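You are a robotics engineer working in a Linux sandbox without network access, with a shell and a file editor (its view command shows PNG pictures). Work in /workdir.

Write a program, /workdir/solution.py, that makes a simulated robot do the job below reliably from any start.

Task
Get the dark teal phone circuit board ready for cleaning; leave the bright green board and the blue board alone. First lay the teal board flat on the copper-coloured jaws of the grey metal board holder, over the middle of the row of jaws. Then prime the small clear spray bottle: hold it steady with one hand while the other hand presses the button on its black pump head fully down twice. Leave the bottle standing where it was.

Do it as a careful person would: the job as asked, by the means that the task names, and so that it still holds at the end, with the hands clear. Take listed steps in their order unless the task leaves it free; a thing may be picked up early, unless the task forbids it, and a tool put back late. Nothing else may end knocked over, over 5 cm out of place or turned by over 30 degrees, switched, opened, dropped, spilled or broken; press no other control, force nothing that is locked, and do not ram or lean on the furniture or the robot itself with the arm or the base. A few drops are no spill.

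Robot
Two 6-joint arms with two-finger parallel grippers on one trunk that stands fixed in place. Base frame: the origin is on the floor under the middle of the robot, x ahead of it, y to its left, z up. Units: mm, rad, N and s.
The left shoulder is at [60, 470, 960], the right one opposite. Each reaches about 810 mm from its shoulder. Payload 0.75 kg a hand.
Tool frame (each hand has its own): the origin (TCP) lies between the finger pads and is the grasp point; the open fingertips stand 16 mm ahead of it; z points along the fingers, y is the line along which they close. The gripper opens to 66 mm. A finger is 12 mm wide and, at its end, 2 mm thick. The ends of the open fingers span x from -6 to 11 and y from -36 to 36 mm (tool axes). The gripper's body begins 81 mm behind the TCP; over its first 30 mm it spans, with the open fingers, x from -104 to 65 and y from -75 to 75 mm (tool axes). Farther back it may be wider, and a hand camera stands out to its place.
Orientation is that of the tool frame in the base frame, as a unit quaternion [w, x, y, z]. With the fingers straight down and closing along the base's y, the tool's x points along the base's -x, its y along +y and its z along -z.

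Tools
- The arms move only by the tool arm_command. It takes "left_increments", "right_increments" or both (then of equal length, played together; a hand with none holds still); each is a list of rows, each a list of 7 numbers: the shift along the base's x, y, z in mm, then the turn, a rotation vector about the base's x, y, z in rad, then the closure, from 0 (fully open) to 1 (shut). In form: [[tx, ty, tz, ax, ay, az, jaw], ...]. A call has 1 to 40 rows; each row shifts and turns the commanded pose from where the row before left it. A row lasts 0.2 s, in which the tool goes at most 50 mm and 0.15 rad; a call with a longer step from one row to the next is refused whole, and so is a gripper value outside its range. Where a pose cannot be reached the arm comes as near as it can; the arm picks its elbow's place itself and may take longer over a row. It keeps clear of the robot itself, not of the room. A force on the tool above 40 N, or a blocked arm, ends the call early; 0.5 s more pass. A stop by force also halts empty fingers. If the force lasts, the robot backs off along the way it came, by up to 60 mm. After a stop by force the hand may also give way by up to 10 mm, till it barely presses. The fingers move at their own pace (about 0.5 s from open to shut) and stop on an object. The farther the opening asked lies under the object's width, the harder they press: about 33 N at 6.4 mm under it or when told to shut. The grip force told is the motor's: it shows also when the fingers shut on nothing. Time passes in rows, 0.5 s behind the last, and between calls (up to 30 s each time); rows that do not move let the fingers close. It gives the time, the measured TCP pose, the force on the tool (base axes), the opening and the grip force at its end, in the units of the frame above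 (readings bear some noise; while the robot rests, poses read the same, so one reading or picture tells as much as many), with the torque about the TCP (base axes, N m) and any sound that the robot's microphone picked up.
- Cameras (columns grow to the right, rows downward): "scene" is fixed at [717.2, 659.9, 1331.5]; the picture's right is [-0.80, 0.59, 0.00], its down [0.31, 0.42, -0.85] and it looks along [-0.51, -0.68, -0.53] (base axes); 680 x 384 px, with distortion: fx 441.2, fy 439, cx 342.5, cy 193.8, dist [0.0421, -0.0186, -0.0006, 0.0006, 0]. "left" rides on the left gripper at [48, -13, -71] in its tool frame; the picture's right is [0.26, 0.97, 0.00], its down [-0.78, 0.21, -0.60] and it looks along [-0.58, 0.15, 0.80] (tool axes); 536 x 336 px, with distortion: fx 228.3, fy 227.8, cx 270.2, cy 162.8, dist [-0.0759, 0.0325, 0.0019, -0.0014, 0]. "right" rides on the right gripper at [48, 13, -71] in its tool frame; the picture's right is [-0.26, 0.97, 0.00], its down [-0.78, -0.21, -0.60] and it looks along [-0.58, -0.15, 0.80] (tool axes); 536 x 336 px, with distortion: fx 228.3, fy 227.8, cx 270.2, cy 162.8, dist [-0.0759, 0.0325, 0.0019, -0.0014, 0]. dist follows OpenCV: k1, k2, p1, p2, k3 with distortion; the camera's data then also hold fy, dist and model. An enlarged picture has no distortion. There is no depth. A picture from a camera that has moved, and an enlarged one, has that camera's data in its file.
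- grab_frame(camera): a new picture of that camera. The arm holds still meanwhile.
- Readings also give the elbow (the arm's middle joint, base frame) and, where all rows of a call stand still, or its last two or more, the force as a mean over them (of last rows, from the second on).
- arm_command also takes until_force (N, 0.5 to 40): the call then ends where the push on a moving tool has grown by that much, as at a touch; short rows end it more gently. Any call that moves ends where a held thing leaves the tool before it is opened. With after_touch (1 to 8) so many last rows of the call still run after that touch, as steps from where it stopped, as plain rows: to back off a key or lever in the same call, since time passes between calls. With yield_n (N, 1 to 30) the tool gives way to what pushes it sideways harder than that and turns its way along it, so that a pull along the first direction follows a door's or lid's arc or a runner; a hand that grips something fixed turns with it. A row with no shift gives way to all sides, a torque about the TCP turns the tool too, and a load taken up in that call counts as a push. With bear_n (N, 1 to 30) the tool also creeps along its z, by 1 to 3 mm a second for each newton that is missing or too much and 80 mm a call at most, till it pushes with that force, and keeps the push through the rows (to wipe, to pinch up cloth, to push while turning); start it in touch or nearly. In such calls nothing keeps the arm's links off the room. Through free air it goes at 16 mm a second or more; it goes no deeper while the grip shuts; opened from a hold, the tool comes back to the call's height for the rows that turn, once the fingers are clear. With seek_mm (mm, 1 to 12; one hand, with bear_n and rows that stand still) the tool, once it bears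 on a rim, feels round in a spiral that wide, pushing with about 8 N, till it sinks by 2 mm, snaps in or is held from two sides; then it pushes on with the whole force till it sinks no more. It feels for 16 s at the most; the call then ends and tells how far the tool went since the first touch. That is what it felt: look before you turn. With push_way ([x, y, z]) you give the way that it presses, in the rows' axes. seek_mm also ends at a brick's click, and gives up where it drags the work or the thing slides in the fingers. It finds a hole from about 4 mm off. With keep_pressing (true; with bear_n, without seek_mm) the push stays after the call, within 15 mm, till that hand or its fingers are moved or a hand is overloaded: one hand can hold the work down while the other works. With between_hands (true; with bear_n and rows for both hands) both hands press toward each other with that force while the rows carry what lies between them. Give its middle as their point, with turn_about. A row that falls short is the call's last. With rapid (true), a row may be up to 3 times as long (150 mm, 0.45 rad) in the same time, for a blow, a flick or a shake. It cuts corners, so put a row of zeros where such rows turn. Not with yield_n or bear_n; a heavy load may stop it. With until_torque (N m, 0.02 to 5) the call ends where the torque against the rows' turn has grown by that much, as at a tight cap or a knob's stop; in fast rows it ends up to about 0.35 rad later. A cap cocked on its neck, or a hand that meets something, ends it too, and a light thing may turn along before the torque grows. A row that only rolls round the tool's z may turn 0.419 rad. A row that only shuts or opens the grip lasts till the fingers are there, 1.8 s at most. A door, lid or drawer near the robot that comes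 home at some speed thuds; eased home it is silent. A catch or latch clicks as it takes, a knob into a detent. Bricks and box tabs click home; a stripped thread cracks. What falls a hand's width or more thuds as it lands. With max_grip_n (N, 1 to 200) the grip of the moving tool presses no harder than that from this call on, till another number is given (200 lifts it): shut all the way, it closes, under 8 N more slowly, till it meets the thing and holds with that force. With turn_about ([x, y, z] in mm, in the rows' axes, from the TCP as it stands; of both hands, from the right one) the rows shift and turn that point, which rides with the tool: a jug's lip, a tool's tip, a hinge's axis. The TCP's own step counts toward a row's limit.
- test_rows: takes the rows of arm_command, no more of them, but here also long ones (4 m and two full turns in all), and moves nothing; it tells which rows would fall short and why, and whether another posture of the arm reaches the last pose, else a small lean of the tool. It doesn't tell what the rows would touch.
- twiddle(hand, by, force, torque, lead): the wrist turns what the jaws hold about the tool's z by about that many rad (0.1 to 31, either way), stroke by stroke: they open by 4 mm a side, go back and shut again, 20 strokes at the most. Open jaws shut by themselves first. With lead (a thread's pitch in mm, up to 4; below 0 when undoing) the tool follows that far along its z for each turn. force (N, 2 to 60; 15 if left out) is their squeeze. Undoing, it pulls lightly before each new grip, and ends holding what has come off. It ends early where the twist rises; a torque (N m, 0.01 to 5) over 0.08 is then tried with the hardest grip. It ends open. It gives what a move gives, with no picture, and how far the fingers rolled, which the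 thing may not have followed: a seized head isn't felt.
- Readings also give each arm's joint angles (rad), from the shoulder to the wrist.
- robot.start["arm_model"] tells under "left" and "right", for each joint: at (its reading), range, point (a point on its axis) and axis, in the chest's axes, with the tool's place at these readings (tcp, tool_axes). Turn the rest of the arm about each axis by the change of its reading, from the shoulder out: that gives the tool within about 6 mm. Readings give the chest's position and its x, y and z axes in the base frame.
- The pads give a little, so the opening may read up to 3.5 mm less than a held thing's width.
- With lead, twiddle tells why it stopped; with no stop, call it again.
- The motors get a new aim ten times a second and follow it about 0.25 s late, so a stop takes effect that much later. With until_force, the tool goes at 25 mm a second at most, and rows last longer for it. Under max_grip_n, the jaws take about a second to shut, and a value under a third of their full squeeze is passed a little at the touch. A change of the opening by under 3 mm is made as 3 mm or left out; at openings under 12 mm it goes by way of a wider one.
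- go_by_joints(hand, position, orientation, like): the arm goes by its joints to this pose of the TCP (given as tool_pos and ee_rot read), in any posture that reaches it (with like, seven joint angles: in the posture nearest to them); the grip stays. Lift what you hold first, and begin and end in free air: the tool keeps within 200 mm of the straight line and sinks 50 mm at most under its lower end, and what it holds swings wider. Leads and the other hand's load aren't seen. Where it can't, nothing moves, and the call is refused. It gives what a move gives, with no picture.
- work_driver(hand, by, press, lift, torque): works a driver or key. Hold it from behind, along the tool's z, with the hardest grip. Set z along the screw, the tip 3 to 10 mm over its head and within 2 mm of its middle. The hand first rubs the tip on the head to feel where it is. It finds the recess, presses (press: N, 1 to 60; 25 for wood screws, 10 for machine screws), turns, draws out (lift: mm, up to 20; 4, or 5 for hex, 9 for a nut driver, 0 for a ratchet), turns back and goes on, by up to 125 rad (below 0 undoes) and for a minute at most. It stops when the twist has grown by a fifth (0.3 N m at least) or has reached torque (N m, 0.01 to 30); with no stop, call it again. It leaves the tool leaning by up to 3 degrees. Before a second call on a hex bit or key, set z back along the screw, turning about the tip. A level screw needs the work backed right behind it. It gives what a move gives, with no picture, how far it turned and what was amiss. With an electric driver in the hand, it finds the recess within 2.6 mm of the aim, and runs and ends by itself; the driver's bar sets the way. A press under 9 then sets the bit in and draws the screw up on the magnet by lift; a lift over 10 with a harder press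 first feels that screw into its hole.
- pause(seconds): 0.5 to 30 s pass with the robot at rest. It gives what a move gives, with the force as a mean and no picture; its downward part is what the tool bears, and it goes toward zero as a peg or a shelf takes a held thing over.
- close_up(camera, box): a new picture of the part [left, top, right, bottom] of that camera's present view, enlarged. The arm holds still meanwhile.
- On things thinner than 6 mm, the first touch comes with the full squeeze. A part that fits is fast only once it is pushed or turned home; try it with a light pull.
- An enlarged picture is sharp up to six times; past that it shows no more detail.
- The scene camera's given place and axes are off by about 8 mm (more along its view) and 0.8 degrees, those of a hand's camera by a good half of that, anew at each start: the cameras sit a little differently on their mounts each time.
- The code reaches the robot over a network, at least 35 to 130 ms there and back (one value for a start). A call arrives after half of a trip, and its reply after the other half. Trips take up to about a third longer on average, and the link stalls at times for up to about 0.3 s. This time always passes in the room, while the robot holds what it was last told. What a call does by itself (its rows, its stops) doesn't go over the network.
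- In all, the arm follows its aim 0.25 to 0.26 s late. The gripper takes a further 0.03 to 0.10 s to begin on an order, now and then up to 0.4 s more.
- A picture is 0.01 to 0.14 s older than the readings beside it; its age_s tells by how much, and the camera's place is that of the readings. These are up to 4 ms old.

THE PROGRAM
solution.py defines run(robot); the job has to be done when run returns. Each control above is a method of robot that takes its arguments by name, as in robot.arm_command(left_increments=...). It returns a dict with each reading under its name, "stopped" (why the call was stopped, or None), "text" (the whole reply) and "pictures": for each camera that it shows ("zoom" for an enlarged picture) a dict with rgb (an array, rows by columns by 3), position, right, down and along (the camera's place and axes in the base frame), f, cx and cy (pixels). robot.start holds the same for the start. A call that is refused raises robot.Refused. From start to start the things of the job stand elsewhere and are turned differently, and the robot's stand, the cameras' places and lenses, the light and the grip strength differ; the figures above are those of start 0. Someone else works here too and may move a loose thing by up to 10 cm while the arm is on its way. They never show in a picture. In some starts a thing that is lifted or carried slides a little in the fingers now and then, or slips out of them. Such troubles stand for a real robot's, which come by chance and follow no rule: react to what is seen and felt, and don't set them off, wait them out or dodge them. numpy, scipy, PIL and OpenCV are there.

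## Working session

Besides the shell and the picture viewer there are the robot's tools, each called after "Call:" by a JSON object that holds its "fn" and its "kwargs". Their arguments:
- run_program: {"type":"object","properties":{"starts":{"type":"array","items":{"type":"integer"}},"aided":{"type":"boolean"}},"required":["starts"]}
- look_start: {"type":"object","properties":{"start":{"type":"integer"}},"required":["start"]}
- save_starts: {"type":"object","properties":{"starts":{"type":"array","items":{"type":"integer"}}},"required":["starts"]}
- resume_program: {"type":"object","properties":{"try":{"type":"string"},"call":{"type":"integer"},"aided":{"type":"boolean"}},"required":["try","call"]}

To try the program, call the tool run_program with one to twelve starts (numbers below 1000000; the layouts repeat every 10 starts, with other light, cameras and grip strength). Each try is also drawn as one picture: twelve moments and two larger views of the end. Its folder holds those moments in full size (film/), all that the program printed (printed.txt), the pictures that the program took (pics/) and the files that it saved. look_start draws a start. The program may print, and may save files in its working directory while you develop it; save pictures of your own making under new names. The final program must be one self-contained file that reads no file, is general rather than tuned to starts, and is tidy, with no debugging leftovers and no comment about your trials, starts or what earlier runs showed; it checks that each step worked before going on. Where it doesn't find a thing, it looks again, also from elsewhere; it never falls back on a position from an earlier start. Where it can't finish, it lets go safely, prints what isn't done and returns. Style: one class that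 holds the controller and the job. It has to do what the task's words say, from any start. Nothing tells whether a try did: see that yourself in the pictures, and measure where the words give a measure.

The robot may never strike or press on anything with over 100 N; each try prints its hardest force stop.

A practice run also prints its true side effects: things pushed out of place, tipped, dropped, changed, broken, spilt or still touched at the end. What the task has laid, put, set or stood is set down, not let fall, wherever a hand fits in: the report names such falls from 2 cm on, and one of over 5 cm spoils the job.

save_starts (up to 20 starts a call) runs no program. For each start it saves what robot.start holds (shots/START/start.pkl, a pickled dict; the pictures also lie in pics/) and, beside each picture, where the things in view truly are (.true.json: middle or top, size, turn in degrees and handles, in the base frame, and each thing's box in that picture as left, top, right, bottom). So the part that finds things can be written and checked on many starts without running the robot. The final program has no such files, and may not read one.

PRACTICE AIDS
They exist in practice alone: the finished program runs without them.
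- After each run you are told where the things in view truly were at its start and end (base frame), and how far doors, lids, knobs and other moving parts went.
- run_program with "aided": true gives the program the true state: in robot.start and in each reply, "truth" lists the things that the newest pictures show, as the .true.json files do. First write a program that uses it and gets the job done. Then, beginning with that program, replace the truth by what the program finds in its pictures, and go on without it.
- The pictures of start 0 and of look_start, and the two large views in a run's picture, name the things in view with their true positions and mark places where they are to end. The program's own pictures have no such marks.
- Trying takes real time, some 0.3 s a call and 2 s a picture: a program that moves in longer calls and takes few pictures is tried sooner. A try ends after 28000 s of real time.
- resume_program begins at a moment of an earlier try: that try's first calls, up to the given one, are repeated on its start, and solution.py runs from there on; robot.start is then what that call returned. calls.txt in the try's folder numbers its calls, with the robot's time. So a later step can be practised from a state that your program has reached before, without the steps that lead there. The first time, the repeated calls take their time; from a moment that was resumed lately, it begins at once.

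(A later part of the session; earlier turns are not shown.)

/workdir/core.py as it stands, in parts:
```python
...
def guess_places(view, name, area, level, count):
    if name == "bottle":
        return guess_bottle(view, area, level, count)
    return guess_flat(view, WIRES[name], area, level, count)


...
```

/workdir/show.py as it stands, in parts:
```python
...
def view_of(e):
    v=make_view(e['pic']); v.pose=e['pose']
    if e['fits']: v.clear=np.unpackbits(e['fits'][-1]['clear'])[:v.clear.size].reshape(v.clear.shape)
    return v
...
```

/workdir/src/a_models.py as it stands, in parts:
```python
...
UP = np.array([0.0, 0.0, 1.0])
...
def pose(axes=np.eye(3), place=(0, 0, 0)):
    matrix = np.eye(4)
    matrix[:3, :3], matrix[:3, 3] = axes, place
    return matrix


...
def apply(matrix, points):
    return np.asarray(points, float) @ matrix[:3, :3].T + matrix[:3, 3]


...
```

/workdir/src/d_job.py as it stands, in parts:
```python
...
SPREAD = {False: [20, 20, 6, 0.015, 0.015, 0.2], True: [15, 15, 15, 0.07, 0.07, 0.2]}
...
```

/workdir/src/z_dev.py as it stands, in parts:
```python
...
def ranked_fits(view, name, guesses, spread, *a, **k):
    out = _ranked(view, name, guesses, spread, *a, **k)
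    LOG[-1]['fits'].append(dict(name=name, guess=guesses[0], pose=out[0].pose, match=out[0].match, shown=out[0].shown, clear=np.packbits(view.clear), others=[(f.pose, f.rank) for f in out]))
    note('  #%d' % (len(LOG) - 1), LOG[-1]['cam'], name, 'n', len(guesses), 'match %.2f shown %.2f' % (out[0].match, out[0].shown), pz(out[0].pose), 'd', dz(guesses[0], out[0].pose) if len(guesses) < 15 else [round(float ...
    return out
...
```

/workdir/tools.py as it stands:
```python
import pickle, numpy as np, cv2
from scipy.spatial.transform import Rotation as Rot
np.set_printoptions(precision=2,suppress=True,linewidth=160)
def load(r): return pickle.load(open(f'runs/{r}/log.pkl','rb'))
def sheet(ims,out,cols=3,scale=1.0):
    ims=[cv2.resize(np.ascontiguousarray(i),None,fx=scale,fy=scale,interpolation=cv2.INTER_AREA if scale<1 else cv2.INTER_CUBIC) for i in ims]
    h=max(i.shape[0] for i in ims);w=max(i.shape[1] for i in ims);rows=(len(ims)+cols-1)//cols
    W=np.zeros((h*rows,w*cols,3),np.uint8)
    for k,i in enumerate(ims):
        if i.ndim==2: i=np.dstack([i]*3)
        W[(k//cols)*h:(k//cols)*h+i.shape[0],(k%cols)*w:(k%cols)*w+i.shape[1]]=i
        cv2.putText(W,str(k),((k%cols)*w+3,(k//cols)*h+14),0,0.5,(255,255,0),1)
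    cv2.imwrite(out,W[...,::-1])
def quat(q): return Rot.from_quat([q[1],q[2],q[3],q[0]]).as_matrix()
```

```bash
cd /workdir && cat src/c_arm.py src/z_dev.py show.py refit.py
```

```text
# ---------------------------------------------------------------- arms

JOINTS = [0, 1, 3, 4, 5, 6]                    # the readings also list a joint that never moves
SLACK = np.array([3, 19, 5, 2, 2, 2]) / 1000   # how far friction makes each joint trail its aim
LEVER = np.array([1, 1, 1, 200, 200, 200])     # weighs a turn against a shift
STAND_EDGE, STAND_TOP = 195.0, 850.0           # the robot's own stand
GRIPPER_BOXES = [(-104, -40, -22, 22, -135, -81), (-28, 28, -75, 75, -111, -78),
                 (28, 65, -30, 30, -111, -72), (-45, 45, -45, 45, -230, -111),
                 (-22, 22, -60, 60, -78, -50)]
GRIPPER_HULL = np.vstack([np.mgrid[x0:x1:6j, y0:y1:7j, z0:z1:4j].reshape(3, -1).T
                          for x0, x1, y0, y1, z0, z1 in GRIPPER_BOXES])
FINGERS_DOWN = pose(np.diag([-1.0, 1.0, -1.0]))


def read_tool(readings, hand):
    return pose(Rotation.from_quat(np.roll(readings[hand + "_ee_rot"], -1)).as_matrix(),
                readings[hand + "_tool_pos"])


def make_arm(start, hand):
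    model, tool = start["arm_model"][hand], read_tool(start, hand)
    chest = pose(np.transpose(start["chest axes"]), start["chest position"])
    axes = np.array(model["axis"])[JOINTS] @ chest[:3, :3].T
    limits = np.array(model["range"])[JOINTS].T
    limits[0, 2] = max(limits[0, 2], 0.5)      # keeps the elbow from stretching out
    mount = inverse(tool) @ camera_pose(start["pictures"][hand])
    return SimpleNamespace(
        points=apply(chest, model["point"])[JOINTS], axes=axes / np.linalg.norm(axes, axis=1)[:, None],
        zero=np.array(model["at"])[JOINTS], limits=limits, home=tool, tool=tool,
        angles=np.array(model["at"])[JOINTS], wind=np.zeros(6), closure=0.0,
        opening=start[hand + "_grip_width"], given_mount=mount, mount=mount, mount_match=0.0)


def forward(arm, angles):
    """The tool's pose, and how its shift and turn change with each joint."""
    carried, axes, points = np.eye(4), [], []
    for point, axis, change in zip(arm.points, arm.axes, angles - arm.zero):
        axes.append(carried[:3, :3] @ axis)
        points.append(apply(carried, point))
        spin = turn(axis * change)
        carried = carried @ pose(spin, point - spin @ point)
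    tool = carried @ arm.home
    return tool, np.hstack([np.cross(axes, tool[:3, 3] - points), axes]).T


def room(arm, angles):
    """How far the joint that is nearest to its end is from it."""
    return min((angles - arm.limits[0]).min(), (arm.limits[1] - angles).min())


def solve(arm, goal, angles):
    """Joint angles near the given ones that put the tool at the goal, or None."""
    for _ in range(25):
        tool, jacobian = forward(arm, angles)
        miss, jacobian = step_between(tool, goal) * LEVER, jacobian * LEVER[:, None]
        if np.linalg.norm(miss) < 0.05:
            return angles if room(arm, angles) > 0 else None
        step = np.linalg.solve(jacobian.T @ jacobian + 4 * np.eye(6), jacobian.T @ miss)
        angles = angles + step * min(1, 0.7 / abs(step).max())
    return None


def heading(arm, place):
    """The direction in which a place lies from the arm's shoulder."""
    return np.arctan2(*(place[:2, 3] - arm.points[1, :2])[::-1])


def posture(arm, goal):
    """Joint angles for a pose, with the elbow up and the forearm not rolled over, or None."""
    bend = 1.2 if goal[2, 2] < -0.6 else -0.5
    seed = np.array([heading(arm, goal) * arm.axes[0, 2], 0.5, 1.5, 0, bend, 0])
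    twist = inverse(forward(arm, seed)[0]) @ goal
    seed[5] = np.arctan2(twist[1, 0], twist[0, 0]) * np.sign(arm.axes[5] @ arm.home[:3, 2])
    angles = solve(arm, goal, seed)
    return angles if angles is not None and abs(angles[3]) < 1.5 else None


def strain(arm, angles):
    """Grows as a joint nears its end or the arm stretches, where friction reads as a large force."""
    if angles is None:
        return np.inf
    return max(0, 0.98 - angles[2]) + 3 * max(0, 0.2 - room(arm, angles))


def straight_path(arm, start, goal, angles, stride=20.0):
    """Joint angles along the straight way between two poses, easing in and out, or None."""
    step = step_between(start, goal)
    count = 2 + int(1.5 * np.linalg.norm(step * LEVER) / stride)
    path = []
    for share in np.linspace(0, 1, count + 1):
        angles = solve(arm, stepped(start, step * share ** 2 * (3 - 2 * share)), angles)
        if angles is None:
            return None
        path.append(angles)


def distance_to(points, place, boxes):
    """The least distance from the points to the boxes of a thing that stands at the place."""
    local = apply(inverse(place), points)
    return min(np.linalg.norm(local - np.clip(local, box[::2], box[1::2]), axis=1).min() for box in boxes)


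def body_clearance(tool, bottle):
    """The least distance from the gripper's body to the stand and the bottle."""
    hull = apply(tool, GRIPPER_HULL)
    return min(np.maximum(hull[:, 0] - STAND_EDGE, hull[:, 2] - STAND_TOP).min(),
               distance_to(hull, bottle, [BOUNDS["bottle"]]))


def finger_clearance(tool, opening, holder):
    """The least distance from the holder to the fingers as they close on the board."""
    shares = np.linspace(0, 1, 6)[:, None, None]
    rims = [finger_rim(side, gap) for side in (-1, 1) for gap in (BOARD_WIDTH, opening)]
    edges = [rim[[1, 2, 3]] * (1 - shares) + rim[[0, 0, 4]] * shares for rim in rims]
    return distance_to(apply(tool, np.reshape(edges, (-1, 3))), holder, HOLDER_BOXES)


def leaning(yaw, lean):
    """A tool pose with the fingertips at the origin, leaning about the line along which they close."""
    return pose(turn(UP * yaw)) @ pose(turn([0, lean, 0])) @ FINGERS_DOWN @ shift(-TIP_X, 0, -TIP_Z)


def board_grip(yaw, lean):
    """The tool's pose on the board: at its long edges, the fingertips level with its underside."""
    return shift(z=TIP_HALF_WIDTH * abs(np.sin(lean))) @ leaning(yaw, lean)


def backed(tool, distance):
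    return tool @ shift(z=-distance)


def lookout(tool):
    """A pose from which the hand's camera has a good view of what the tool would touch."""
    return tool @ shift(20 if tool[2, 2] < -0.6 else -25, 0, -100)




# ======================= development harness (not part of the final program)
import pickle, traceback, time
np.set_printoptions(precision=1, suppress=True, linewidth=200)
LOG, NOTES, MOVES = [], [], []
_ranked, _fit = ranked_fits, fit
def note(*a):
    NOTES.append(' '.join(str(x) for x in a))
def pz(T): return '%s/%s' % (T[:3, 3].round(1), np.degrees(Rotation.from_matrix(T[:3, :3]).as_rotvec()).round(1))
def dz(a, b):
    s = step_between(a, b); return '%s/%s' % (s[:3].round(1), np.degrees(s[3:]).round(1))
def ranked_fits(view, name, guesses, spread, *a, **k):
    out = _ranked(view, name, guesses, spread, *a, **k)
    LOG[-1]['fits'].append(dict(name=name, guess=guesses[0], pose=out[0].pose, match=out[0].match, shown=out[0].shown, clear=np.packbits(view.clear), others=[(f.pose, f.rank) for f in out]))
    note('  #%d' % (len(LOG) - 1), LOG[-1]['cam'], name, 'n', len(guesses), 'match %.2f shown %.2f' % (out[0].match, out[0].shown), pz(out[0].pose), 'd', dz(guesses[0], out[0].pose) if len(guesses) < 15 else [round(float(f.rank), 2) for f in out])
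    return out
class Spy:
    def __init__(s, robot): s.r = robot; s.start = robot.start; s.Refused = robot.Refused; s.n = 0; s.truth = None
    def __getattr__(s, k):
        def f(**a):
            s.n += 1; r = getattr(s.r, k)(**a)
            if r.get('pictures'): s.pic = list(r['pictures'].values())[0]
            if r.get('truth') is not None: s.truth = r['truth']
            return r
        return f
class Dev(Job):
    def call(self, control, **a):
        r = super().call(control, **a); self.last = r
        extra = [l for l in r['text'].split('\n') if l and not l.startswith(('stops so far', 'stopped in', 't:', 'left_', 'right_', 'chest', 'left joints', 'right joints', 'truth'))]
        if extra or r['stopped']: note('   !', self.robot.n, control, r['t'], r['stopped'], extra)
        return r
    def follow(self, hand, path, *a, **k):
        arm = self.arms[hand]; w0 = arm.wind.copy(); t0 = getattr(self, 'last', {'t': 0})['t']
        reply = super().follow(hand, path, *a, **k); path = np.array(path)
        MOVES.append(dict(hand=hand, path=path, w0=w0, w1=arm.wind.copy(), end=solve(arm, arm.tool, arm.angles), t0=t0, t=self.last['t'], call=self.robot.n, slack=SLACK))
        note('   c%d t%.1f' % (self.robot.n, self.last['t']), hand, 'rows', len(path), 'at', arm.tool[:3, 3].round(1), 'err', dz(forward(arm, path[-1])[0], arm.tool), 'F', np.array(self.last[hand + '_contact_force']))
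        return reply
    def grip(self, hand, *a, **k):
        super().grip(hand, *a, **k); note(' grip c%d' % self.robot.n, hand, a, 'w', self.arms[hand].opening, self.last[hand + '_grip_force'], 'at', self.arms[hand].tool[:3, 3].round(1))
    def look(self, camera, *a, **k):
        v = super().look(camera, *a, **k); arm = self.arms.get(camera)
        LOG.append(dict(cam=camera, pic=self.robot.pic, pose=v.pose.copy(), tool=arm.tool.copy() if arm else None, opening=arm.opening if arm else None, fits=[], call=self.robot.n, truth=getattr(self.robot, 'truth', None), given=arm.given_mount if arm else None))
        return v
    def calibrate(self, hand):
        arm = self.arms[hand]; m = arm.mount_match; n = len(LOG); super().calibrate(hand)
        if len(LOG) > n: note(' calib #%d' % n, hand, 'match %.2f' % arm.mount_match, dz(arm.given_mount, arm.mount))
    def plan_board(self):
        p = super().plan_board(); note(' plan', p.hand, 'lean', np.degrees(np.arcsin(p.grip[0, 2])).round(), 'toolx', p.grip[0, 0].round(), 'end', p.seat[0, 0].round()); return p
    def check_load(self):
        try: super().check_load()
        finally:
            if self.load: note(' load w', self.arms[self.load.hand].opening, 'tips in board', apply(inverse(self.load.pose), [[TIP_X, y, TIP_Z] for y in (-25, 25)]).ravel(), 'lean', np.degrees(np.arcsin(inverse(self.load.pose)[0, 2])).round(1))
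    def recover(self, *a):
        note(' RECOVER', traceback.format_exc().strip().split('\n')[-1]); super().recover(*a)
def run(robot):
    job = Dev(Spy(robot))
    try: job.run()
    except Exception: traceback.print_exc(); note(traceback.format_exc())
    finally:
        pickle.dump(LOG, open('log.pkl', 'wb')); pickle.dump(MOVES, open('moves.pkl', 'wb')); open('notes.txt', 'w').write('\n'.join(NOTES) + '\n')
"""show.py RUN idx...  -> pics/a.png with fitted wires"""
import sys
from tools import *
from core import *
def view_of(e):
    v=make_view(e['pic']); v.pose=e['pose']
    if e['fits']: v.clear=np.unpackbits(e['fits'][-1]['clear'])[:v.clear.size].reshape(v.clear.shape)
    return v
def draw(e,k=None,wires=True):
    v=view_of(e); im=v.rgb.copy()
    cs,_=cv2.findContours((1-v.clear).astype(np.uint8),cv2.RETR_LIST,cv2.CHAIN_APPROX_SIMPLE); cv2.drawContours(im,cs,-1,(0,160,255),1)
    for f in e['fits'] if wires else []:
        if f['name'] in BOUNDS:
            for p in project(v,apply(f['pose'],wire_of(f['name'],v,f['pose']).points)): cv2.circle(im,tuple(np.round(p).astype(int)),0,(255,0,0),-1)
    cv2.putText(im,f"#{k} "+' '.join('%.2f'%f['match'] for f in e['fits']),(25,14),0,0.5,(255,255,0),1)
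    return im
if __name__=='__main__':
    L=load(sys.argv[1]); idx=[int(a) for a in sys.argv[2:]] or range(len(L))
    ims=[draw(L[k],k) for k in idx]; ims=[cv2.resize(i,(536,round(i.shape[0]*536/i.shape[1])),interpolation=cv2.INTER_AREA) for i in ims]
    sheet(ims,'pics/a.png',cols=3 if len(ims)<10 else 4,scale=1 if len(ims)<10 else 0.8)
import sys
from show import *
np.set_printoptions(precision=1)
L=load(sys.argv[1])
for k in map(int,sys.argv[2:]):
    e=L[k]; v=view_of(e); f=e['fits'][-1]
    r=ranked_fits(v,f['name'],[f['guess']@n for n in SHIFTS],SPREAD[True])[0]
    print(k,'%.2f'%r.match,apply(r.pose,[0,0,73]),apply(r.pose,[0,0,132]),np.degrees(np.cross(UP,r.pose[:3,2])))
```

```bash
cd /workdir && ls runs | tail -8; grep -n "bottle\|RECOVER" runs/011_start7/notes.txt | cut -c1-230 | head -60; cat runs/011_start7/printed.txt | head -30
```

```text
009_start0
009_start2
009_start3
009_start9
010_start1
011_start0
011_start2
011_start7
1:  #0 scene bottle n 8 match 0.77 shown 1.00 [391.1 -35.5 738.7]/[-0.  -0.  -6.7] d [-0.9 -0.5 -1.3]/[-0.  -0.  -6.7]
2:  #1 scene bottle n 7 match 0.86 shown 1.00 [383.4 -40.  724.7]/[ -0.2   0.3 -11.6] d [ -7.7  -4.6 -13.9]/[-0.2  0.3 -4.9]
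55:  #22 right bottle n 24 match 0.72 shown 1.00 [369.  -29.2 739.4]/[ 3.   1.5 -3.2] d [0.57, 0.57, 0.57, 0.57, 0.56]
56:  #23 right bottle n 7 match 0.72 shown 1.00 [367.6 -28.9 742.7]/[ 3.4  1.9 -5.6] d [-1.4  0.4  3.3]/[ 0.4  0.4 -2.3]
58:  #24 left bottle n 24 match 0.45 shown 1.00 [ 538.1 -141.3  743.7]/[ 2.5 -3.2 -0.4] d [0.36, 0.36, 0.35, 0.34, 0.25]
59:  #25 left bottle n 7 match 0.40 shown 1.00 [ 552.3 -138.6  745.7]/[ 3.4 -4.3 -0.6] d [14.2  2.7  1.9]/[ 0.9 -1.1 -0.3]
60: RECOVER RuntimeError: the bottle is not where it was seen
62:  #26 scene bottle n 8 match 0.79 shown 1.00 [390.1 -36.2 737. ]/[ 0.  -0.2 -2.4] d [-1.9 -1.2 -3. ]/[ 0.  -0.2 -2.4]
63:  #27 scene bottle n 7 match 0.87 shown 1.00 [382.9 -40.4 723.8]/[-0.1  0.2 -5.5] d [ -7.1  -4.2 -13.1]/[-0.1  0.4 -3.1]
66:  #28 right bottle n 24 match 0.84 shown 1.00 [367.3 -30.1 742.1]/[  3.4   2.6 -12.9] d [0.68, 0.67, 0.67, 0.65, 0.44]
67:  #29 right bottle n 7 match 0.86 shown 1.00 [367.3 -30.  743.7]/[  3.2   2.6 -22.1] d [0.  0.2 1.6]/[-0.4  0.4 -9.2]
69:  #30 left bottle n 24 match 0.45 shown 1.00 [ 532.4 -136.2  745.7]/[ 2.4 -2.9 -0.1] d [0.36, 0.35, 0.33, 0.33, 0.31]
70:  #31 left bottle n 7 match 0.39 shown 1.00 [ 529.5 -139.5  745.8]/[ 3.8 -4.2 -5.7] d [-2.8 -3.2  0.2]/[ 1.5 -1.1 -5.6]
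71:  #32 left bottle n 7 match 0.39 shown 1.00 [476.1 -73.9 745.9]/[ 3.5 -4.3 -0.1] d [11.6 -3.1  1.2]/[-0.3  0.1  0. ]
72: RECOVER RuntimeError: the bottle is not where it was seen
74:  #33 scene bottle n 8 match 0.79 shown 1.00 [390.7 -35.8 737.8]/[ 0.1 -0.2 -4.5] d [-1.3 -0.8 -2.2]/[ 0.1 -0.2 -4.5]
75:  #34 scene bottle n 7 match 0.87 shown 1.00 [383.  -40.3 724. ]/[-0.2  0.2 -7.4] d [ -7.7  -4.5 -13.8]/[-0.2  0.4 -2.9]
78:  #35 right bottle n 24 match 0.74 shown 1.00 [368.7 -29.  739.7]/[ 3.1  1.9 -2.4] d [0.59, 0.59, 0.59, 0.58, 0.35]
79:  #36 right bottle n 7 match 0.73 shown 1.00 [367.8 -29.1 743.4]/[ 3.5  1.9 -2.7] d [-0.9 -0.1  3.7]/[ 0.3  0.  -0.3]
81:  #37 left bottle n 24 match 0.44 shown 1.00 [ 536.9 -127.6  745.6]/[ 3.  -3.6 -0. ] d [0.35, 0.35, 0.33, 0.33, 0.33]
82:  #38 left bottle n 7 match 0.42 shown 1.00 [ 534.7 -122.7  746.4]/[ 3.6 -4.4 -0.1] d [-2.2  5.   0.8]/[ 0.6 -0.8 -0. ]
83:  #39 left bottle n 7 match 0.38 shown 1.00 [ 531.7 -141.6  745.1]/[ 3.5 -4.4 -0.2] d [-2.4  4.3  0.7]/[ 0.5 -0.5  0.1]
84: RECOVER RuntimeError: the bottle is not where it was seen
Starting this step again: the bottle is not where it was seen
Starting this step again: the bottle is not where it was seen
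Starting this step again: the bottle is not where it was seen
```

```bash
cd /workdir && python3 show.py 011_start7 22 23 24 25 28 29 30 31 32; sed -n 50,72p runs/011_start7/notes.txt | cut -c1-200
```

```text
  #19 left board n 13 match 0.94 shown 1.00 [423.8 100.7 766.6]/[ 1.3 -1.  83.1] d [ 3.1 -0.7  1.9]/[ 0.8  0.1 -0.1]
  #20 left holder n 13 match 0.74 shown 0.59 [423.7 102.8 740.2]/[ -0.9   0.9 -96.2] d [ 2.9  1.2 -0.8]/[-0.6  1.1  0.6]
   c49 t65.6 left rows 6 at [421.3  78.3 933.1] err [ 1.  -0.7 -1.9]/[0.1 0.  0.1] F [-1.7  1.1 -9.5]
   c51 t70.3 left rows 4 at [316.7  65.5 935.4] err [-0.3 -0.3  0.4]/[ 0.2 -0.2 -0.2] F [  6.1 -11.2 -10.3]
 calib #21 right match 0.95 [ 0.1  3.5 -3.8]/[ 0.1 -0.2 -0.2]
  #22 right bottle n 24 match 0.72 shown 1.00 [369.  -29.2 739.4]/[ 3.   1.5 -3.2] d [0.57, 0.57, 0.57, 0.57, 0.56]
  #23 right bottle n 7 match 0.72 shown 1.00 [367.6 -28.9 742.7]/[ 3.4  1.9 -5.6] d [-1.4  0.4  3.3]/[ 0.4  0.4 -2.3]
   c56 t78.4 left rows 8 at [322.7  42.7 869.7] err [-0.8  3.8 -4.1]/[ 0.1 -0.1  0.4] F [-5.5 11.6  5.4]
  #24 left bottle n 24 match 0.45 shown 1.00 [ 538.1 -141.3  743.7]/[ 2.5 -3.2 -0.4] d [0.36, 0.36, 0.35, 0.34, 0.25]
  #25 left bottle n 7 match 0.40 shown 1.00 [ 552.3 -138.6  745.7]/[ 3.4 -4.3 -0.6] d [14.2  2.7  1.9]/[ 0.9 -1.1 -0.3]
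 RECOVER RuntimeError: the bottle is not where it was seen
   c59 t84.8 left rows 8 at [285.4  93.9 898.3] err [-0.8 -3.9  6.1]/[-0.5 -0.  -0.4] F [  5.9 -11.   -9.4]
  #26 scene bottle n 8 match 0.79 shown 1.00 [390.1 -36.2 737. ]/[ 0.  -0.2 -2.4] d [-1.9 -1.2 -3. ]/[ 0.  -0.2 -2.4]
  #27 scene bottle n 7 match 0.87 shown 1.00 [382.9 -40.4 723.8]/[-0.1  0.2 -5.5] d [ -7.1  -4.2 -13.1]/[-0.1  0.4 -3.1]
   c62 t89.6 left rows 7 at [318.   66.9 931.9] err [ 1.5  1.5 -3.1]/[ 0.6  0.2 -0. ] F [-1.6 -0.9 -8.4]
   c63 t91.0 right rows 4 at [374.8 -53.9 977.5] err [ 1.5 -0.  -0.5]/[ 0.1 -0.5  0.2] F [-17.3 -20.7  -7. ]
  #28 right bottle n 24 match 0.84 shown 1.00 [367.3 -30.1 742.1]/[  3.4   2.6 -12.9] d [0.68, 0.67, 0.67, 0.65, 0.44]
  #29 right bottle n 7 match 0.86 shown 1.00 [367.3 -30.  743.7]/[  3.2   2.6 -22.1] d [0.  0.2 1.6]/[-0.4  0.4 -9.2]
   c66 t96.8 left rows 7 at [323.9  40.9 872.4] err [ 0.1  3.4 -2.8]/[-0.   0.2  0.4] F [-4.2  9.9  8.9]
  #30 left bottle n 24 match 0.45 shown 1.00 [ 532.4 -136.2  745.7]/[ 2.4 -2.9 -0.1] d [0.36, 0.35, 0.33, 0.33, 0.31]
  #31 left bottle n 7 match 0.39 shown 1.00 [ 529.5 -139.5  745.8]/[ 3.8 -4.2 -5.7] d [-2.8 -3.2  0.2]/[ 1.5 -1.1 -5.6]
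  #32 left bottle n 7 match 0.39 shown 1.00 [476.1 -73.9 745.9]/[ 3.5 -4.3 -0.1] d [11.6 -3.1  1.2]/[-0.3  0.1  0. ]
 RECOVER RuntimeError: the bottle is not where it was seen
```

View /workdir/pics/a.png

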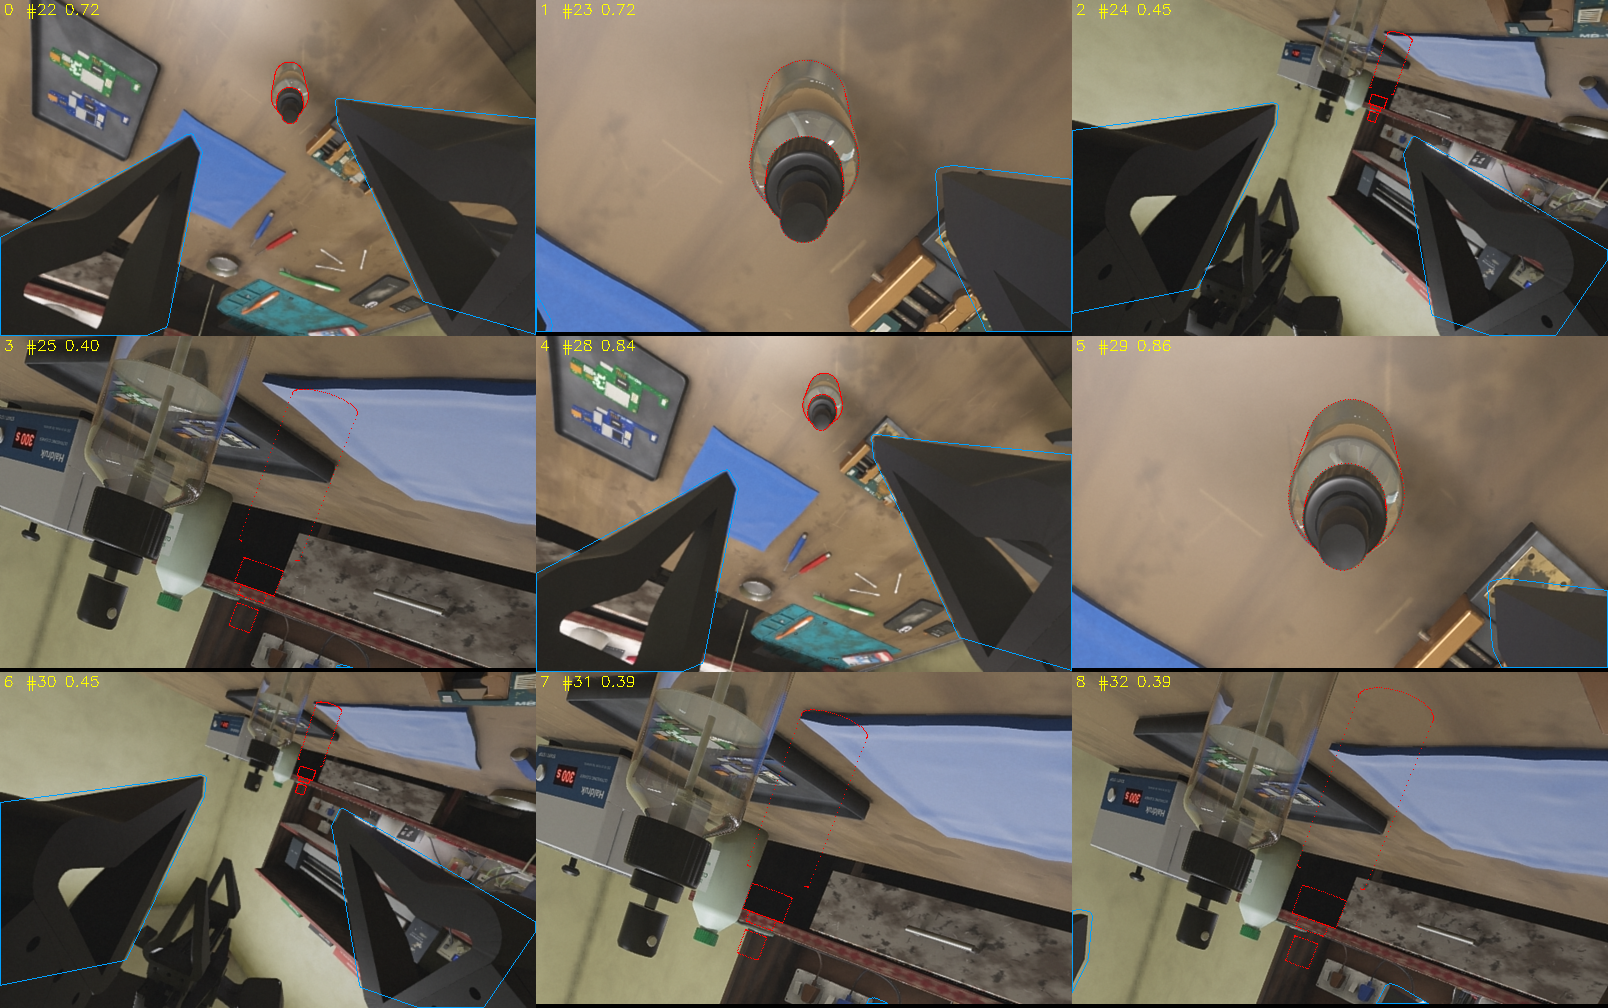

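```bash
cd /workdir && cat tools.py | head -40; cat > dbg1.py <<'EOF'
from show import *
np.set_printoptions(precision=1,suppress=True)
for run,ks in (('011_start7',(24,30,37)),):
  L=load(run)
  for k in ks:
    e=L[k]; v=view_of(e)
    print('cam',v.pose[:3,3])
    gs=[pose(place=(x,y,z)) for x in range(350,420,10) for y in range(-80,-10,10) for z in (725,740,755)]
    r=ranked_fits(v,'bottle',gs,SPREAD[True])
    for f in r[:2]: print(k,'%.2f %.2f %.2f'%(f.match,f.rank,f.shown),f.pose[:3,3],apply(f.pose,[0,0,132]),np.degrees(np.cross(UP,f.pose[:3,2])))
    for lev in (726,742,758):
        print(lev,[g[:3,3].round().tolist() for g in guess_places(v,'bottle',(197,537,-200,140),lev,8)])
EOF
python3 dbg1.py
```

```text
import pickle, numpy as np, cv2
from scipy.spatial.transform import Rotation as Rot
np.set_printoptions(precision=2,suppress=True,linewidth=160)
def load(r): return pickle.load(open(f'runs/{r}/log.pkl','rb'))
def sheet(ims,out,cols=3,scale=1.0):
    ims=[cv2.resize(np.ascontiguousarray(i),None,fx=scale,fy=scale,interpolation=cv2.INTER_AREA if scale<1 else cv2.INTER_CUBIC) for i in ims]
    h=max(i.shape[0] for i in ims);w=max(i.shape[1] for i in ims);rows=(len(ims)+cols-1)//cols
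    W=np.zeros((h*rows,w*cols,3),np.uint8)
    for k,i in enumerate(ims):
        if i.ndim==2: i=np.dstack([i]*3)
        W[(k//cols)*h:(k//cols)*h+i.shape[0],(k%cols)*w:(k%cols)*w+i.shape[1]]=i
        cv2.putText(W,str(k),((k%cols)*w+3,(k//cols)*h+14),0,0.5,(255,255,0),1)
    cv2.imwrite(out,W[...,::-1])
def quat(q): return Rot.from_quat([q[1],q[2],q[3],q[0]]).as_matrix()
cam [260.2 112.  845.7]
24 0.71 0.54 0.79 [391.6 -53.7 740.4] [377.2 -60.  871.5] [ 2.7 -6.3  0. ]
24 0.68 0.51 0.78 [389.1 -50.9 740.4] [376.4 -58.7 871.5] [ 3.4 -5.5  0. ]
726 [[471.0, -200.0, 726.0], [467.0, -194.0, 726.0], [463.0, -188.0, 726.0], [459.0, -182.0, 726.0], [515.0, -34.0, 726.0], [521.0, -38.0, 726.0], [527.0, -42.0, 726.0], [455.0, -176.0, 726.0]]
742 [[531.0, -144.0, 742.0], [535.0, -150.0, 742.0], [529.0, -138.0, 742.0], [525.0, -144.0, 742.0], [529.0, -150.0, 742.0], [523.0, -138.0, 742.0], [535.0, -156.0, 742.0], [523.0, -132.0, 742.0]]
758 [[511.0, -62.0, 758.0], [517.0, -66.0, 758.0], [505.0, -58.0, 758.0], [523.0, -70.0, 758.0], [511.0, -90.0, 758.0], [517.0, -96.0, 758.0], [515.0, -72.0, 758.0], [505.0, -86.0, 758.0]]
cam [261.3 110.7 848.7]
30 0.64 0.48 0.78 [389.3 -50.3 740.3] [376.7 -58.1 871.4] [ 3.4 -5.4  0. ]
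30 0.61 0.46 0.77 [388.5 -49.4 740.2] [376.5 -57.8 871.4] [ 3.6 -5.2  0. ]
726 [[461.0, -184.0, 726.0], [465.0, -190.0, 726.0], [457.0, -178.0, 726.0], [469.0, -196.0, 726.0], [535.0, -46.0, 726.0], [453.0, -172.0, 726.0], [529.0, -44.0, 726.0], [523.0, -42.0, 726.0]]
742 [[531.0, -152.0, 742.0], [469.0, -88.0, 742.0], [533.0, -146.0, 742.0], [525.0, -146.0, 742.0], [475.0, -94.0, 742.0], [535.0, -158.0, 742.0], [463.0, -82.0, 742.0], [457.0, -76.0, 742.0]]
758 [[339.0, 38.0, 758.0], [343.0, 44.0, 758.0], [325.0, 50.0, 758.0], [513.0, -62.0, 758.0], [333.0, 44.0, 758.0], [507.0, -58.0, 758.0], [333.0, 54.0, 758.0], [519.0, -66.0, 758.0]]
cam [261.2 111.6 847.3]
37 0.64 0.49 0.78 [390.2 -51.8 740.4] [377.  -58.8 871.6] [ 3.1 -5.8  0. ]
37 0.63 0.48 0.78 [389.1 -50.7 740.4] [376.7 -58.3 871.6] [ 3.3 -5.3  0. ]
726 [[471.0, -200.0, 726.0], [467.0, -194.0, 726.0], [463.0, -188.0, 726.0], [459.0, -182.0, 726.0], [455.0, -176.0, 726.0], [527.0, -42.0, 726.0], [533.0, -46.0, 726.0], [519.0, -38.0, 726.0]]
742 [[533.0, -146.0, 742.0], [445.0, -62.0, 742.0], [455.0, -72.0, 742.0], [469.0, -88.0, 742.0], [463.0, -80.0, 742.0], [479.0, -98.0, 742.0], [439.0, -56.0, 742.0], [535.0, -152.0, 742.0]]
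758 [[345.0, 44.0, 758.0], [511.0, -60.0, 758.0], [505.0, -56.0, 758.0], [351.0, 36.0, 758.0], [341.0, 38.0, 758.0], [331.0, 46.0, 758.0], [517.0, -64.0, 758.0], [357.0, 30.0, 758.0]]
```

```bash
cd /workdir && grep -n "bottle\|RECOVER" runs/011_start0/notes.txt | cut -c1-200 | head -50; echo; sed -n '/calib.*right/,$p' runs/011_start2/notes.txt | cut -c1-200
```

```text
1:  #0 scene bottle n 8 match 0.89 shown 1.00 [460.2 -78.3 730.9]/[-0.7  0.4  1.6] d [ -6.8 -16.3  -9.1]/[-0.7  0.4  1.6]
2:  #1 scene bottle n 7 match 0.82 shown 1.00 [459.  -81.5 727.1]/[-0.4  0.1 -1.2] d [-1.2 -3.2 -3.8]/[ 0.3 -0.3 -2.8]
52:  #22 right bottle n 24 match 0.81 shown 1.00 [485.  -35.6 737.1]/[ 1.5 -0.2  0.6] d [0.65, 0.65, 0.64, 0.63, 0.63]
53:  #23 right bottle n 7 match 0.71 shown 1.00 [484.8 -35.9 739.3]/[ 1.7 -0.6  3.9] d [-0.2 -0.3  2.2]/[ 0.1 -0.4  3.2]
55:  #24 left bottle n 24 match 0.37 shown 1.00 [ 607.5 -196.4  757.8]/[-2.   1.8 -0.7] d [0.3, 0.3, 0.3, 0.28, 0.26]
56:  #25 left bottle n 7 match 0.34 shown 1.00 [ 603.6 -189.   759.2]/[-1.6  1.2  4.1] d [-3.8  7.4  1.4]/[ 0.5 -0.6  4.8]
57:  #26 left bottle n 7 match 0.26 shown 0.89 [ 566.5 -132.5  750.6]/[-3.5 -3.5  1.3] d [ 0.6  0.8 -7. ]/[-3.4 -3.9  0.7]
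58:  #27 left bottle n 7 match 0.37 shown 1.00 [ 623.2 -193.1  759.1]/[-1.1  0.3 -7.9] d [-4.3  4.3  1.2]/[-0.9  1.  -8.1]
59: RECOVER RuntimeError: the bottle is not where it was seen
61:  #28 scene bottle n 8 match 0.84 shown 1.00 [460.7 -78.1 730.9]/[-0.8  0.2  2.3] d [ -6.3 -16.1  -9.1]/[-0.8  0.2  2.3]
62:  #29 scene bottle n 7 match 0.83 shown 1.00 [459.5 -80.2 728.2]/[-0.5  0.1  2.4] d [-1.2 -2.1 -2.8]/[ 0.3 -0.1  0.1]
65:  #30 right bottle n 24 match 0.81 shown 1.00 [484.8 -35.2 736.4]/[ 1.5 -0.3 -0.8] d [0.65, 0.64, 0.64, 0.64, 0.64]
66:  #31 right bottle n 7 match 0.78 shown 1.00 [483.9 -35.3 739.4]/[ 1.8 -0.6  3.8] d [-0.9 -0.1  3. ]/[ 0.3 -0.3  4.6]
68:  #32 left bottle n 24 match 0.36 shown 1.00 [604.1 -88.6 740.9]/[-3.9  1.4  0.1] d [0.29, 0.28, 0.28, 0.28, 0.24]
69:  #33 left bottle n 7 match 0.28 shown 1.00 [601.8 -89.2 741.2]/[-4.5  3.  -0.6] d [-2.3 -0.6  0.3]/[-0.7  1.6 -0.7]
70:  #34 left bottle n 7 match 0.31 shown 0.97 [608.7 -49.5 748.8]/[-0.5 -1.1  2.7] d [-5.5 11.3  8.3]/[ 3.1 -1.2 -2.1]
71:  #35 left bottle n 7 match 0.27 shown 1.00 [ 577.5 -141.1  755.5]/[ 4.4  1.  -3.7] d [ 3.7 -2.5 -0.6]/[-0.5 -1.  -3.5]
72:  #36 left bottle n 7 match 0.29 shown 1.00 [ 645.2 -122.4  748.7]/[-1.3  1.8  0.8] d [-11.1   4.2   9.9]/[-1.5  1.9  3.4]
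73: RECOVER RuntimeError: the bottle is not where it was seen
75:  #37 scene bottle n 8 match 0.86 shown 1.00 [461.5 -75.5 732.8]/[-0.9  0.3  1.2] d [ -5.5 -13.5  -7.2]/[-0.9  0.3  1.2]
76:  #38 scene bottle n 7 match 0.83 shown 1.00 [459.5 -80.2 728.2]/[-0.6  0.2 -0.4] d [-2.  -4.6 -4.6]/[ 0.3 -0.2 -1.6]
78:  #39 right bottle n 24 match 0.79 shown 1.00 [484.3 -35.6 737.4]/[ 1.6 -0.3 -1.4] d [0.63, 0.63, 0.63, 0.62, 0.62]
79:  #40 right bottle n 7 match 0.79 shown 1.00 [484.1 -35.5 739.5]/[ 1.8 -0.6  0.1] d [-0.3  0.1  2.1]/[ 0.2 -0.3  1.5]
81:  #41 left bottle n 24 match 0.52 shown 0.68 [471.9  24.4 739.1]/[-0.9  3.5 -0. ] d [0.38, 0.29, 0.28, 0.25, 0.22]
82:  #42 left bottle n 7 match 0.53 shown 0.68 [473.   23.5 739.2]/[-1.1  3.2  0.2] d [ 1.1 -0.9  0.2]/[-0.2 -0.3  0.2]
84:  #43 left bottle n 7 match 0.20 shown 0.77 [475.4  24.4 734.3]/[ 1.1  0.8 -0.4] d [ 2.5  0.9 -4.9]/[ 2.2 -2.4 -0.4]
85:  #44 left bottle n 24 match 0.68 shown 0.80 [497.8 -49.7 734.5]/[-1.8  0.5 -3. ] d [0.52, 0.51, 0.5, 0.5, 0.5]
86:  #45 left bottle n 7 match 0.68 shown 0.79 [495.3 -46.3 734.6]/[-0.9  1.6 -3.4] d [-2.5  3.4  0.1]/[ 0.9  1.1 -0.4]
87: RECOVER RuntimeError: the bottle has moved

 calib #27 right match 0.94 [-3.7  2.4  4.1]/[-0.3 -0.   0.5]
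  #28 right bottle n 24 match 0.74 shown 1.00 [ 484.3 -101.1  736.6]/[-0.6 -0.4 -1.8] d [0.59, 0.56, 0.55, 0.54, 0.54]
  #29 right bottle n 7 match 0.73 shown 1.00 [ 484.6 -100.8  737.5]/[-0.7 -0.4  6.5] d [0.3 0.3 0.9]/[-0.   0.   8.2]
   c68 t94.1 left rows 9 at [429.7 -22.5 857.9] err [-1.4  4.5 -3.8]/[0.4 0.1 0. ] F [-9.3  9.7  6.8]
  #30 left bottle n 24 match 0.71 shown 0.77 [503.9 -84.7 733.9]/[ 2.3 -1.5 -1.7] d [0.54, 0.53, 0.52, 0.39, 0.38]
  #31 left bottle n 7 match 0.77 shown 0.77 [502.9 -81.6 733.9]/[ 2.9 -1.7 -3. ] d [-1.1  3.1  0.1]/[ 0.6 -0.1 -1.3]
   c71 t100.6 left rows 6 at [460.4 -31.4 829.3] err [-0.2  0.6  0.5]/[-0.5  0.1  0.2] F [-11.7  12.4   5.6]
  #32 left bottle n 7 match 0.76 shown 0.79 [500.3 -84.4 734.1]/[ 2.7 -1.   2.2] d [-2.6 -2.8  0.2]/[-0.2  0.7  2.2]
   c73 t102.8 left rows 5 at [477.5 -62.7 816.9] err [-1.9 -1.1 -2.5]/[ 0.2 -0.  -0.1] F [-10.   11.7   8.3]
  #33 left bottle n 7 match 0.81 shown 0.79 [500.7 -86.  736.3]/[ 2.9 -1.4 -2.5] d [ 0.4 -1.6  2.1]/[ 0.3 -0.4 -2.5]
   c75 t104.8 left rows 5 at [499.9 -90.2 810.3] err [ 0.7  0.1 -1.2]/[-0.3 -0.   0.2] F [-14.5  17.2   8.9]
   c76 t106.0 left rows 3 at [499.7 -89.5 807.8] err [ 0.5  0.8 -3.7]/[0.3 0.2 0.1] F [ 3.4 -2.6 -8.7]
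   c77 t107.2 left rows 3 at [498.4 -91.1 809.2] err [-0.8 -0.8 -2.3]/[ 0.1  0.  -0.2] F [  8.8 -11.5 -10.2]
  #34 left bottle n 7 match 0.68 shown 0.78 [498.7 -86.1 737. ]/[ 2.8 -1.5  2.3] d [-2.  -0.1  0.8]/[-0.1 -0.1  2.3]
   c79 t108.9 left rows 3 at [499.1 -91.3 815.9] err [ 2.  -1.   3.6]/[-0.5 -0.3  0.6] F [ 15.8 -18.1 -11.5]
   c80 t110.1 left rows 3 at [496.2 -90.1 812.5] err [-0.9  0.2  0.2]/[-0.1 -0.  -0.2] F [ 12.3 -19.  -10.9]
   c81 t111.3 left rows 3 at [497.8 -89.7 813. ] err [0.7 0.7 0.7]/[-0.   0.2  0.3] F [-12.5  16.    6.3]
  #35 left bottle n 7 match 0.77 shown 0.77 [497.8 -85.  737.3]/[ 3.3 -1.   2.9] d [-0.9  1.1  0.3]/[0.4 0.5 2.9]
 grip c83 left (1.0, 10.0) w 34.8 8.9 at [497.8 -89.7 813.1]
 grip c84 right (1.0,) w 0.0 21.8 at [ 444.  -132.3  973.7]
   c85 t118.8 right rows 7 at [480.6 -99.8 933.2] err [-1.8 -0.5 -2.3]/[-0.2  0.3  0.3] F [-21.  -18.4  -4.6]
  #36 right bottle n 7 match 0.69 shown 1.00 [483.1 -99.9 739.4]/[-1.2 -0.2  1. ] d [-1.5  0.9  1.9]/[-0.6  0.2  0.9]
   c87 t120.7 right rows 4 at [481.1 -96.9 913.9] err [-1.7 -0.9  1.5]/[ 0.2 -0.5  0.4] F [3.6 1.7 5.8]
   c88 t121.9 right rows 3 at [483.  -95.1 910.2] err [ 0.2  0.9 -2.2]/[-0.2  0.1 -0.1] F [-19.5 -16.7  -3.3]
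  #37 right bottle n 7 match 0.64 shown 0.98 [ 483.6 -100.   739.7]/[-1.2 -0.5 -2.9] d [ 0.4 -0.1  0.3]/[ 0.  -0.3 -2.9]
   c90 t123.5 right rows 3 at [483.7 -96.9 897.1] err [ 0.7 -1.  -2.6]/[-0.   0.5 -0.2] F [23.6 21.9  0.4]
   c91 t124.7 right rows 3 at [483.5 -96.2 898.2] err [ 0.5 -0.3 -1.5]/[ 0.  -0.  -0.1] F [21.7 17.7 -0.7]
  #38 right bottle n 7 match 0.58 shown 0.94 [482.1 -99.6 740. ]/[-1.   0.3 -0.2] d [-1.5  0.4  0.3]/[ 0.2  0.8 -0.2]
   c93 t126.4 right rows 3 at [482.7 -96.3 891.9] err [-1.3 -0.4  3.8]/[ 0.1 -0.3 -0. ] F [-2.7 -0.5  4.6]
   c94 t127.6 right rows 3 at [484.1 -95.4 889.2] err [0.1 0.4 1.1]/[-0.  -0.1 -0. ] F [-21.8 -18.8  -1.8]
   c95 t128.8 right rows 3 at [482.7 -96.4 887.3] err [0.6 0.6 2.1]/[ 0.2 -0.2  0.1] F [-8.6 -6.7  4.9]
   c96 t130.0 right rows 3 at [482.9 -96.3 887.3] err [1.1 1.6 6.1]/[ 0.6 -0.4  0.2] F [ 9.4  9.8 13.2]
   ! 97 arm_command 131.3 None ['heard: click']
   c97 t131.3 right rows 3 at [482.8 -96.4 885.2] err [1.6 2.6 8. ]/[ 0.8 -0.7  0.3] F [-5.  -3.4 11.2]
   c98 t132.5 right rows 3 at [483.  -96.2 884.3] err [ 2.3  3.8 11.1]/[ 1.2 -0.9  0.1] F [15.1 15.1 18.6]
   c99 t134.3 right rows 6 at [484.9 -96.3 900.4] err [ 1.3 -0.2  0.3]/[ 0.2 -0.3  0.1] F [-5.8 -4.2 -7.2]
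  #39 right bottle n 7 match 0.63 shown 0.96 [481.6 -99.3 741.3]/[-0.4 -0.3  2.7] d [-0.4  0.3  1.3]/[ 0.6 -0.5  2.7]
   c101 t135.9 right rows 3 at [483.  -97.8 889.2] err [ 0.8 -0.6 -0.2]/[-0.2  0.1  0.1] F [23.  19.4  2.5]
   ! 102 arm_command 137.1 None ['heard: click']
   c102 t137.1 right rows 3 at [481.9 -98.4 886.6] err [ 2.  -0.2  1.6]/[ 0.4 -0.7  0.1] F [6.  4.7 8.2]
   c103 t138.4 right rows 3 at [481.7 -98.4 886. ] err [3.2 0.1 5. ]/[ 0.6 -1.  -0. ] F [16.8 12.4 13.3]
   c104 t140.2 right rows 6 at [481.3 -96.6 898.6] err [-0.4  0.9 -2.8]/[ 0.1 -0.   0.1] F [14.5 11.4 -4. ]
   c105 t142.5 right rows 8 at [478.5 -97.9 970.2] err [0.3 0.8 1.7]/[ 0.1  0.2 -0. ] F [-22.3 -21.   -8.4]
 grip c106 right (0.0,) w 65.8 0.1 at [479.1 -98.5 970.7]
 grip c107 left (0.0,) w 65.8 0.1 at [497.8 -89.7 812.9]
   c108 t148.6 left rows 8 at [458.4 -36.7 837.8] err [ 0.9 -0.7  5.1]/[-0.2  0.3 -0. ] F [ 10.4 -15.2 -11.3]
```

```bash
cd /workdir && python3 show.py 011_start0 24 32 41 42 43 44 45
```

```text
(no output)
```

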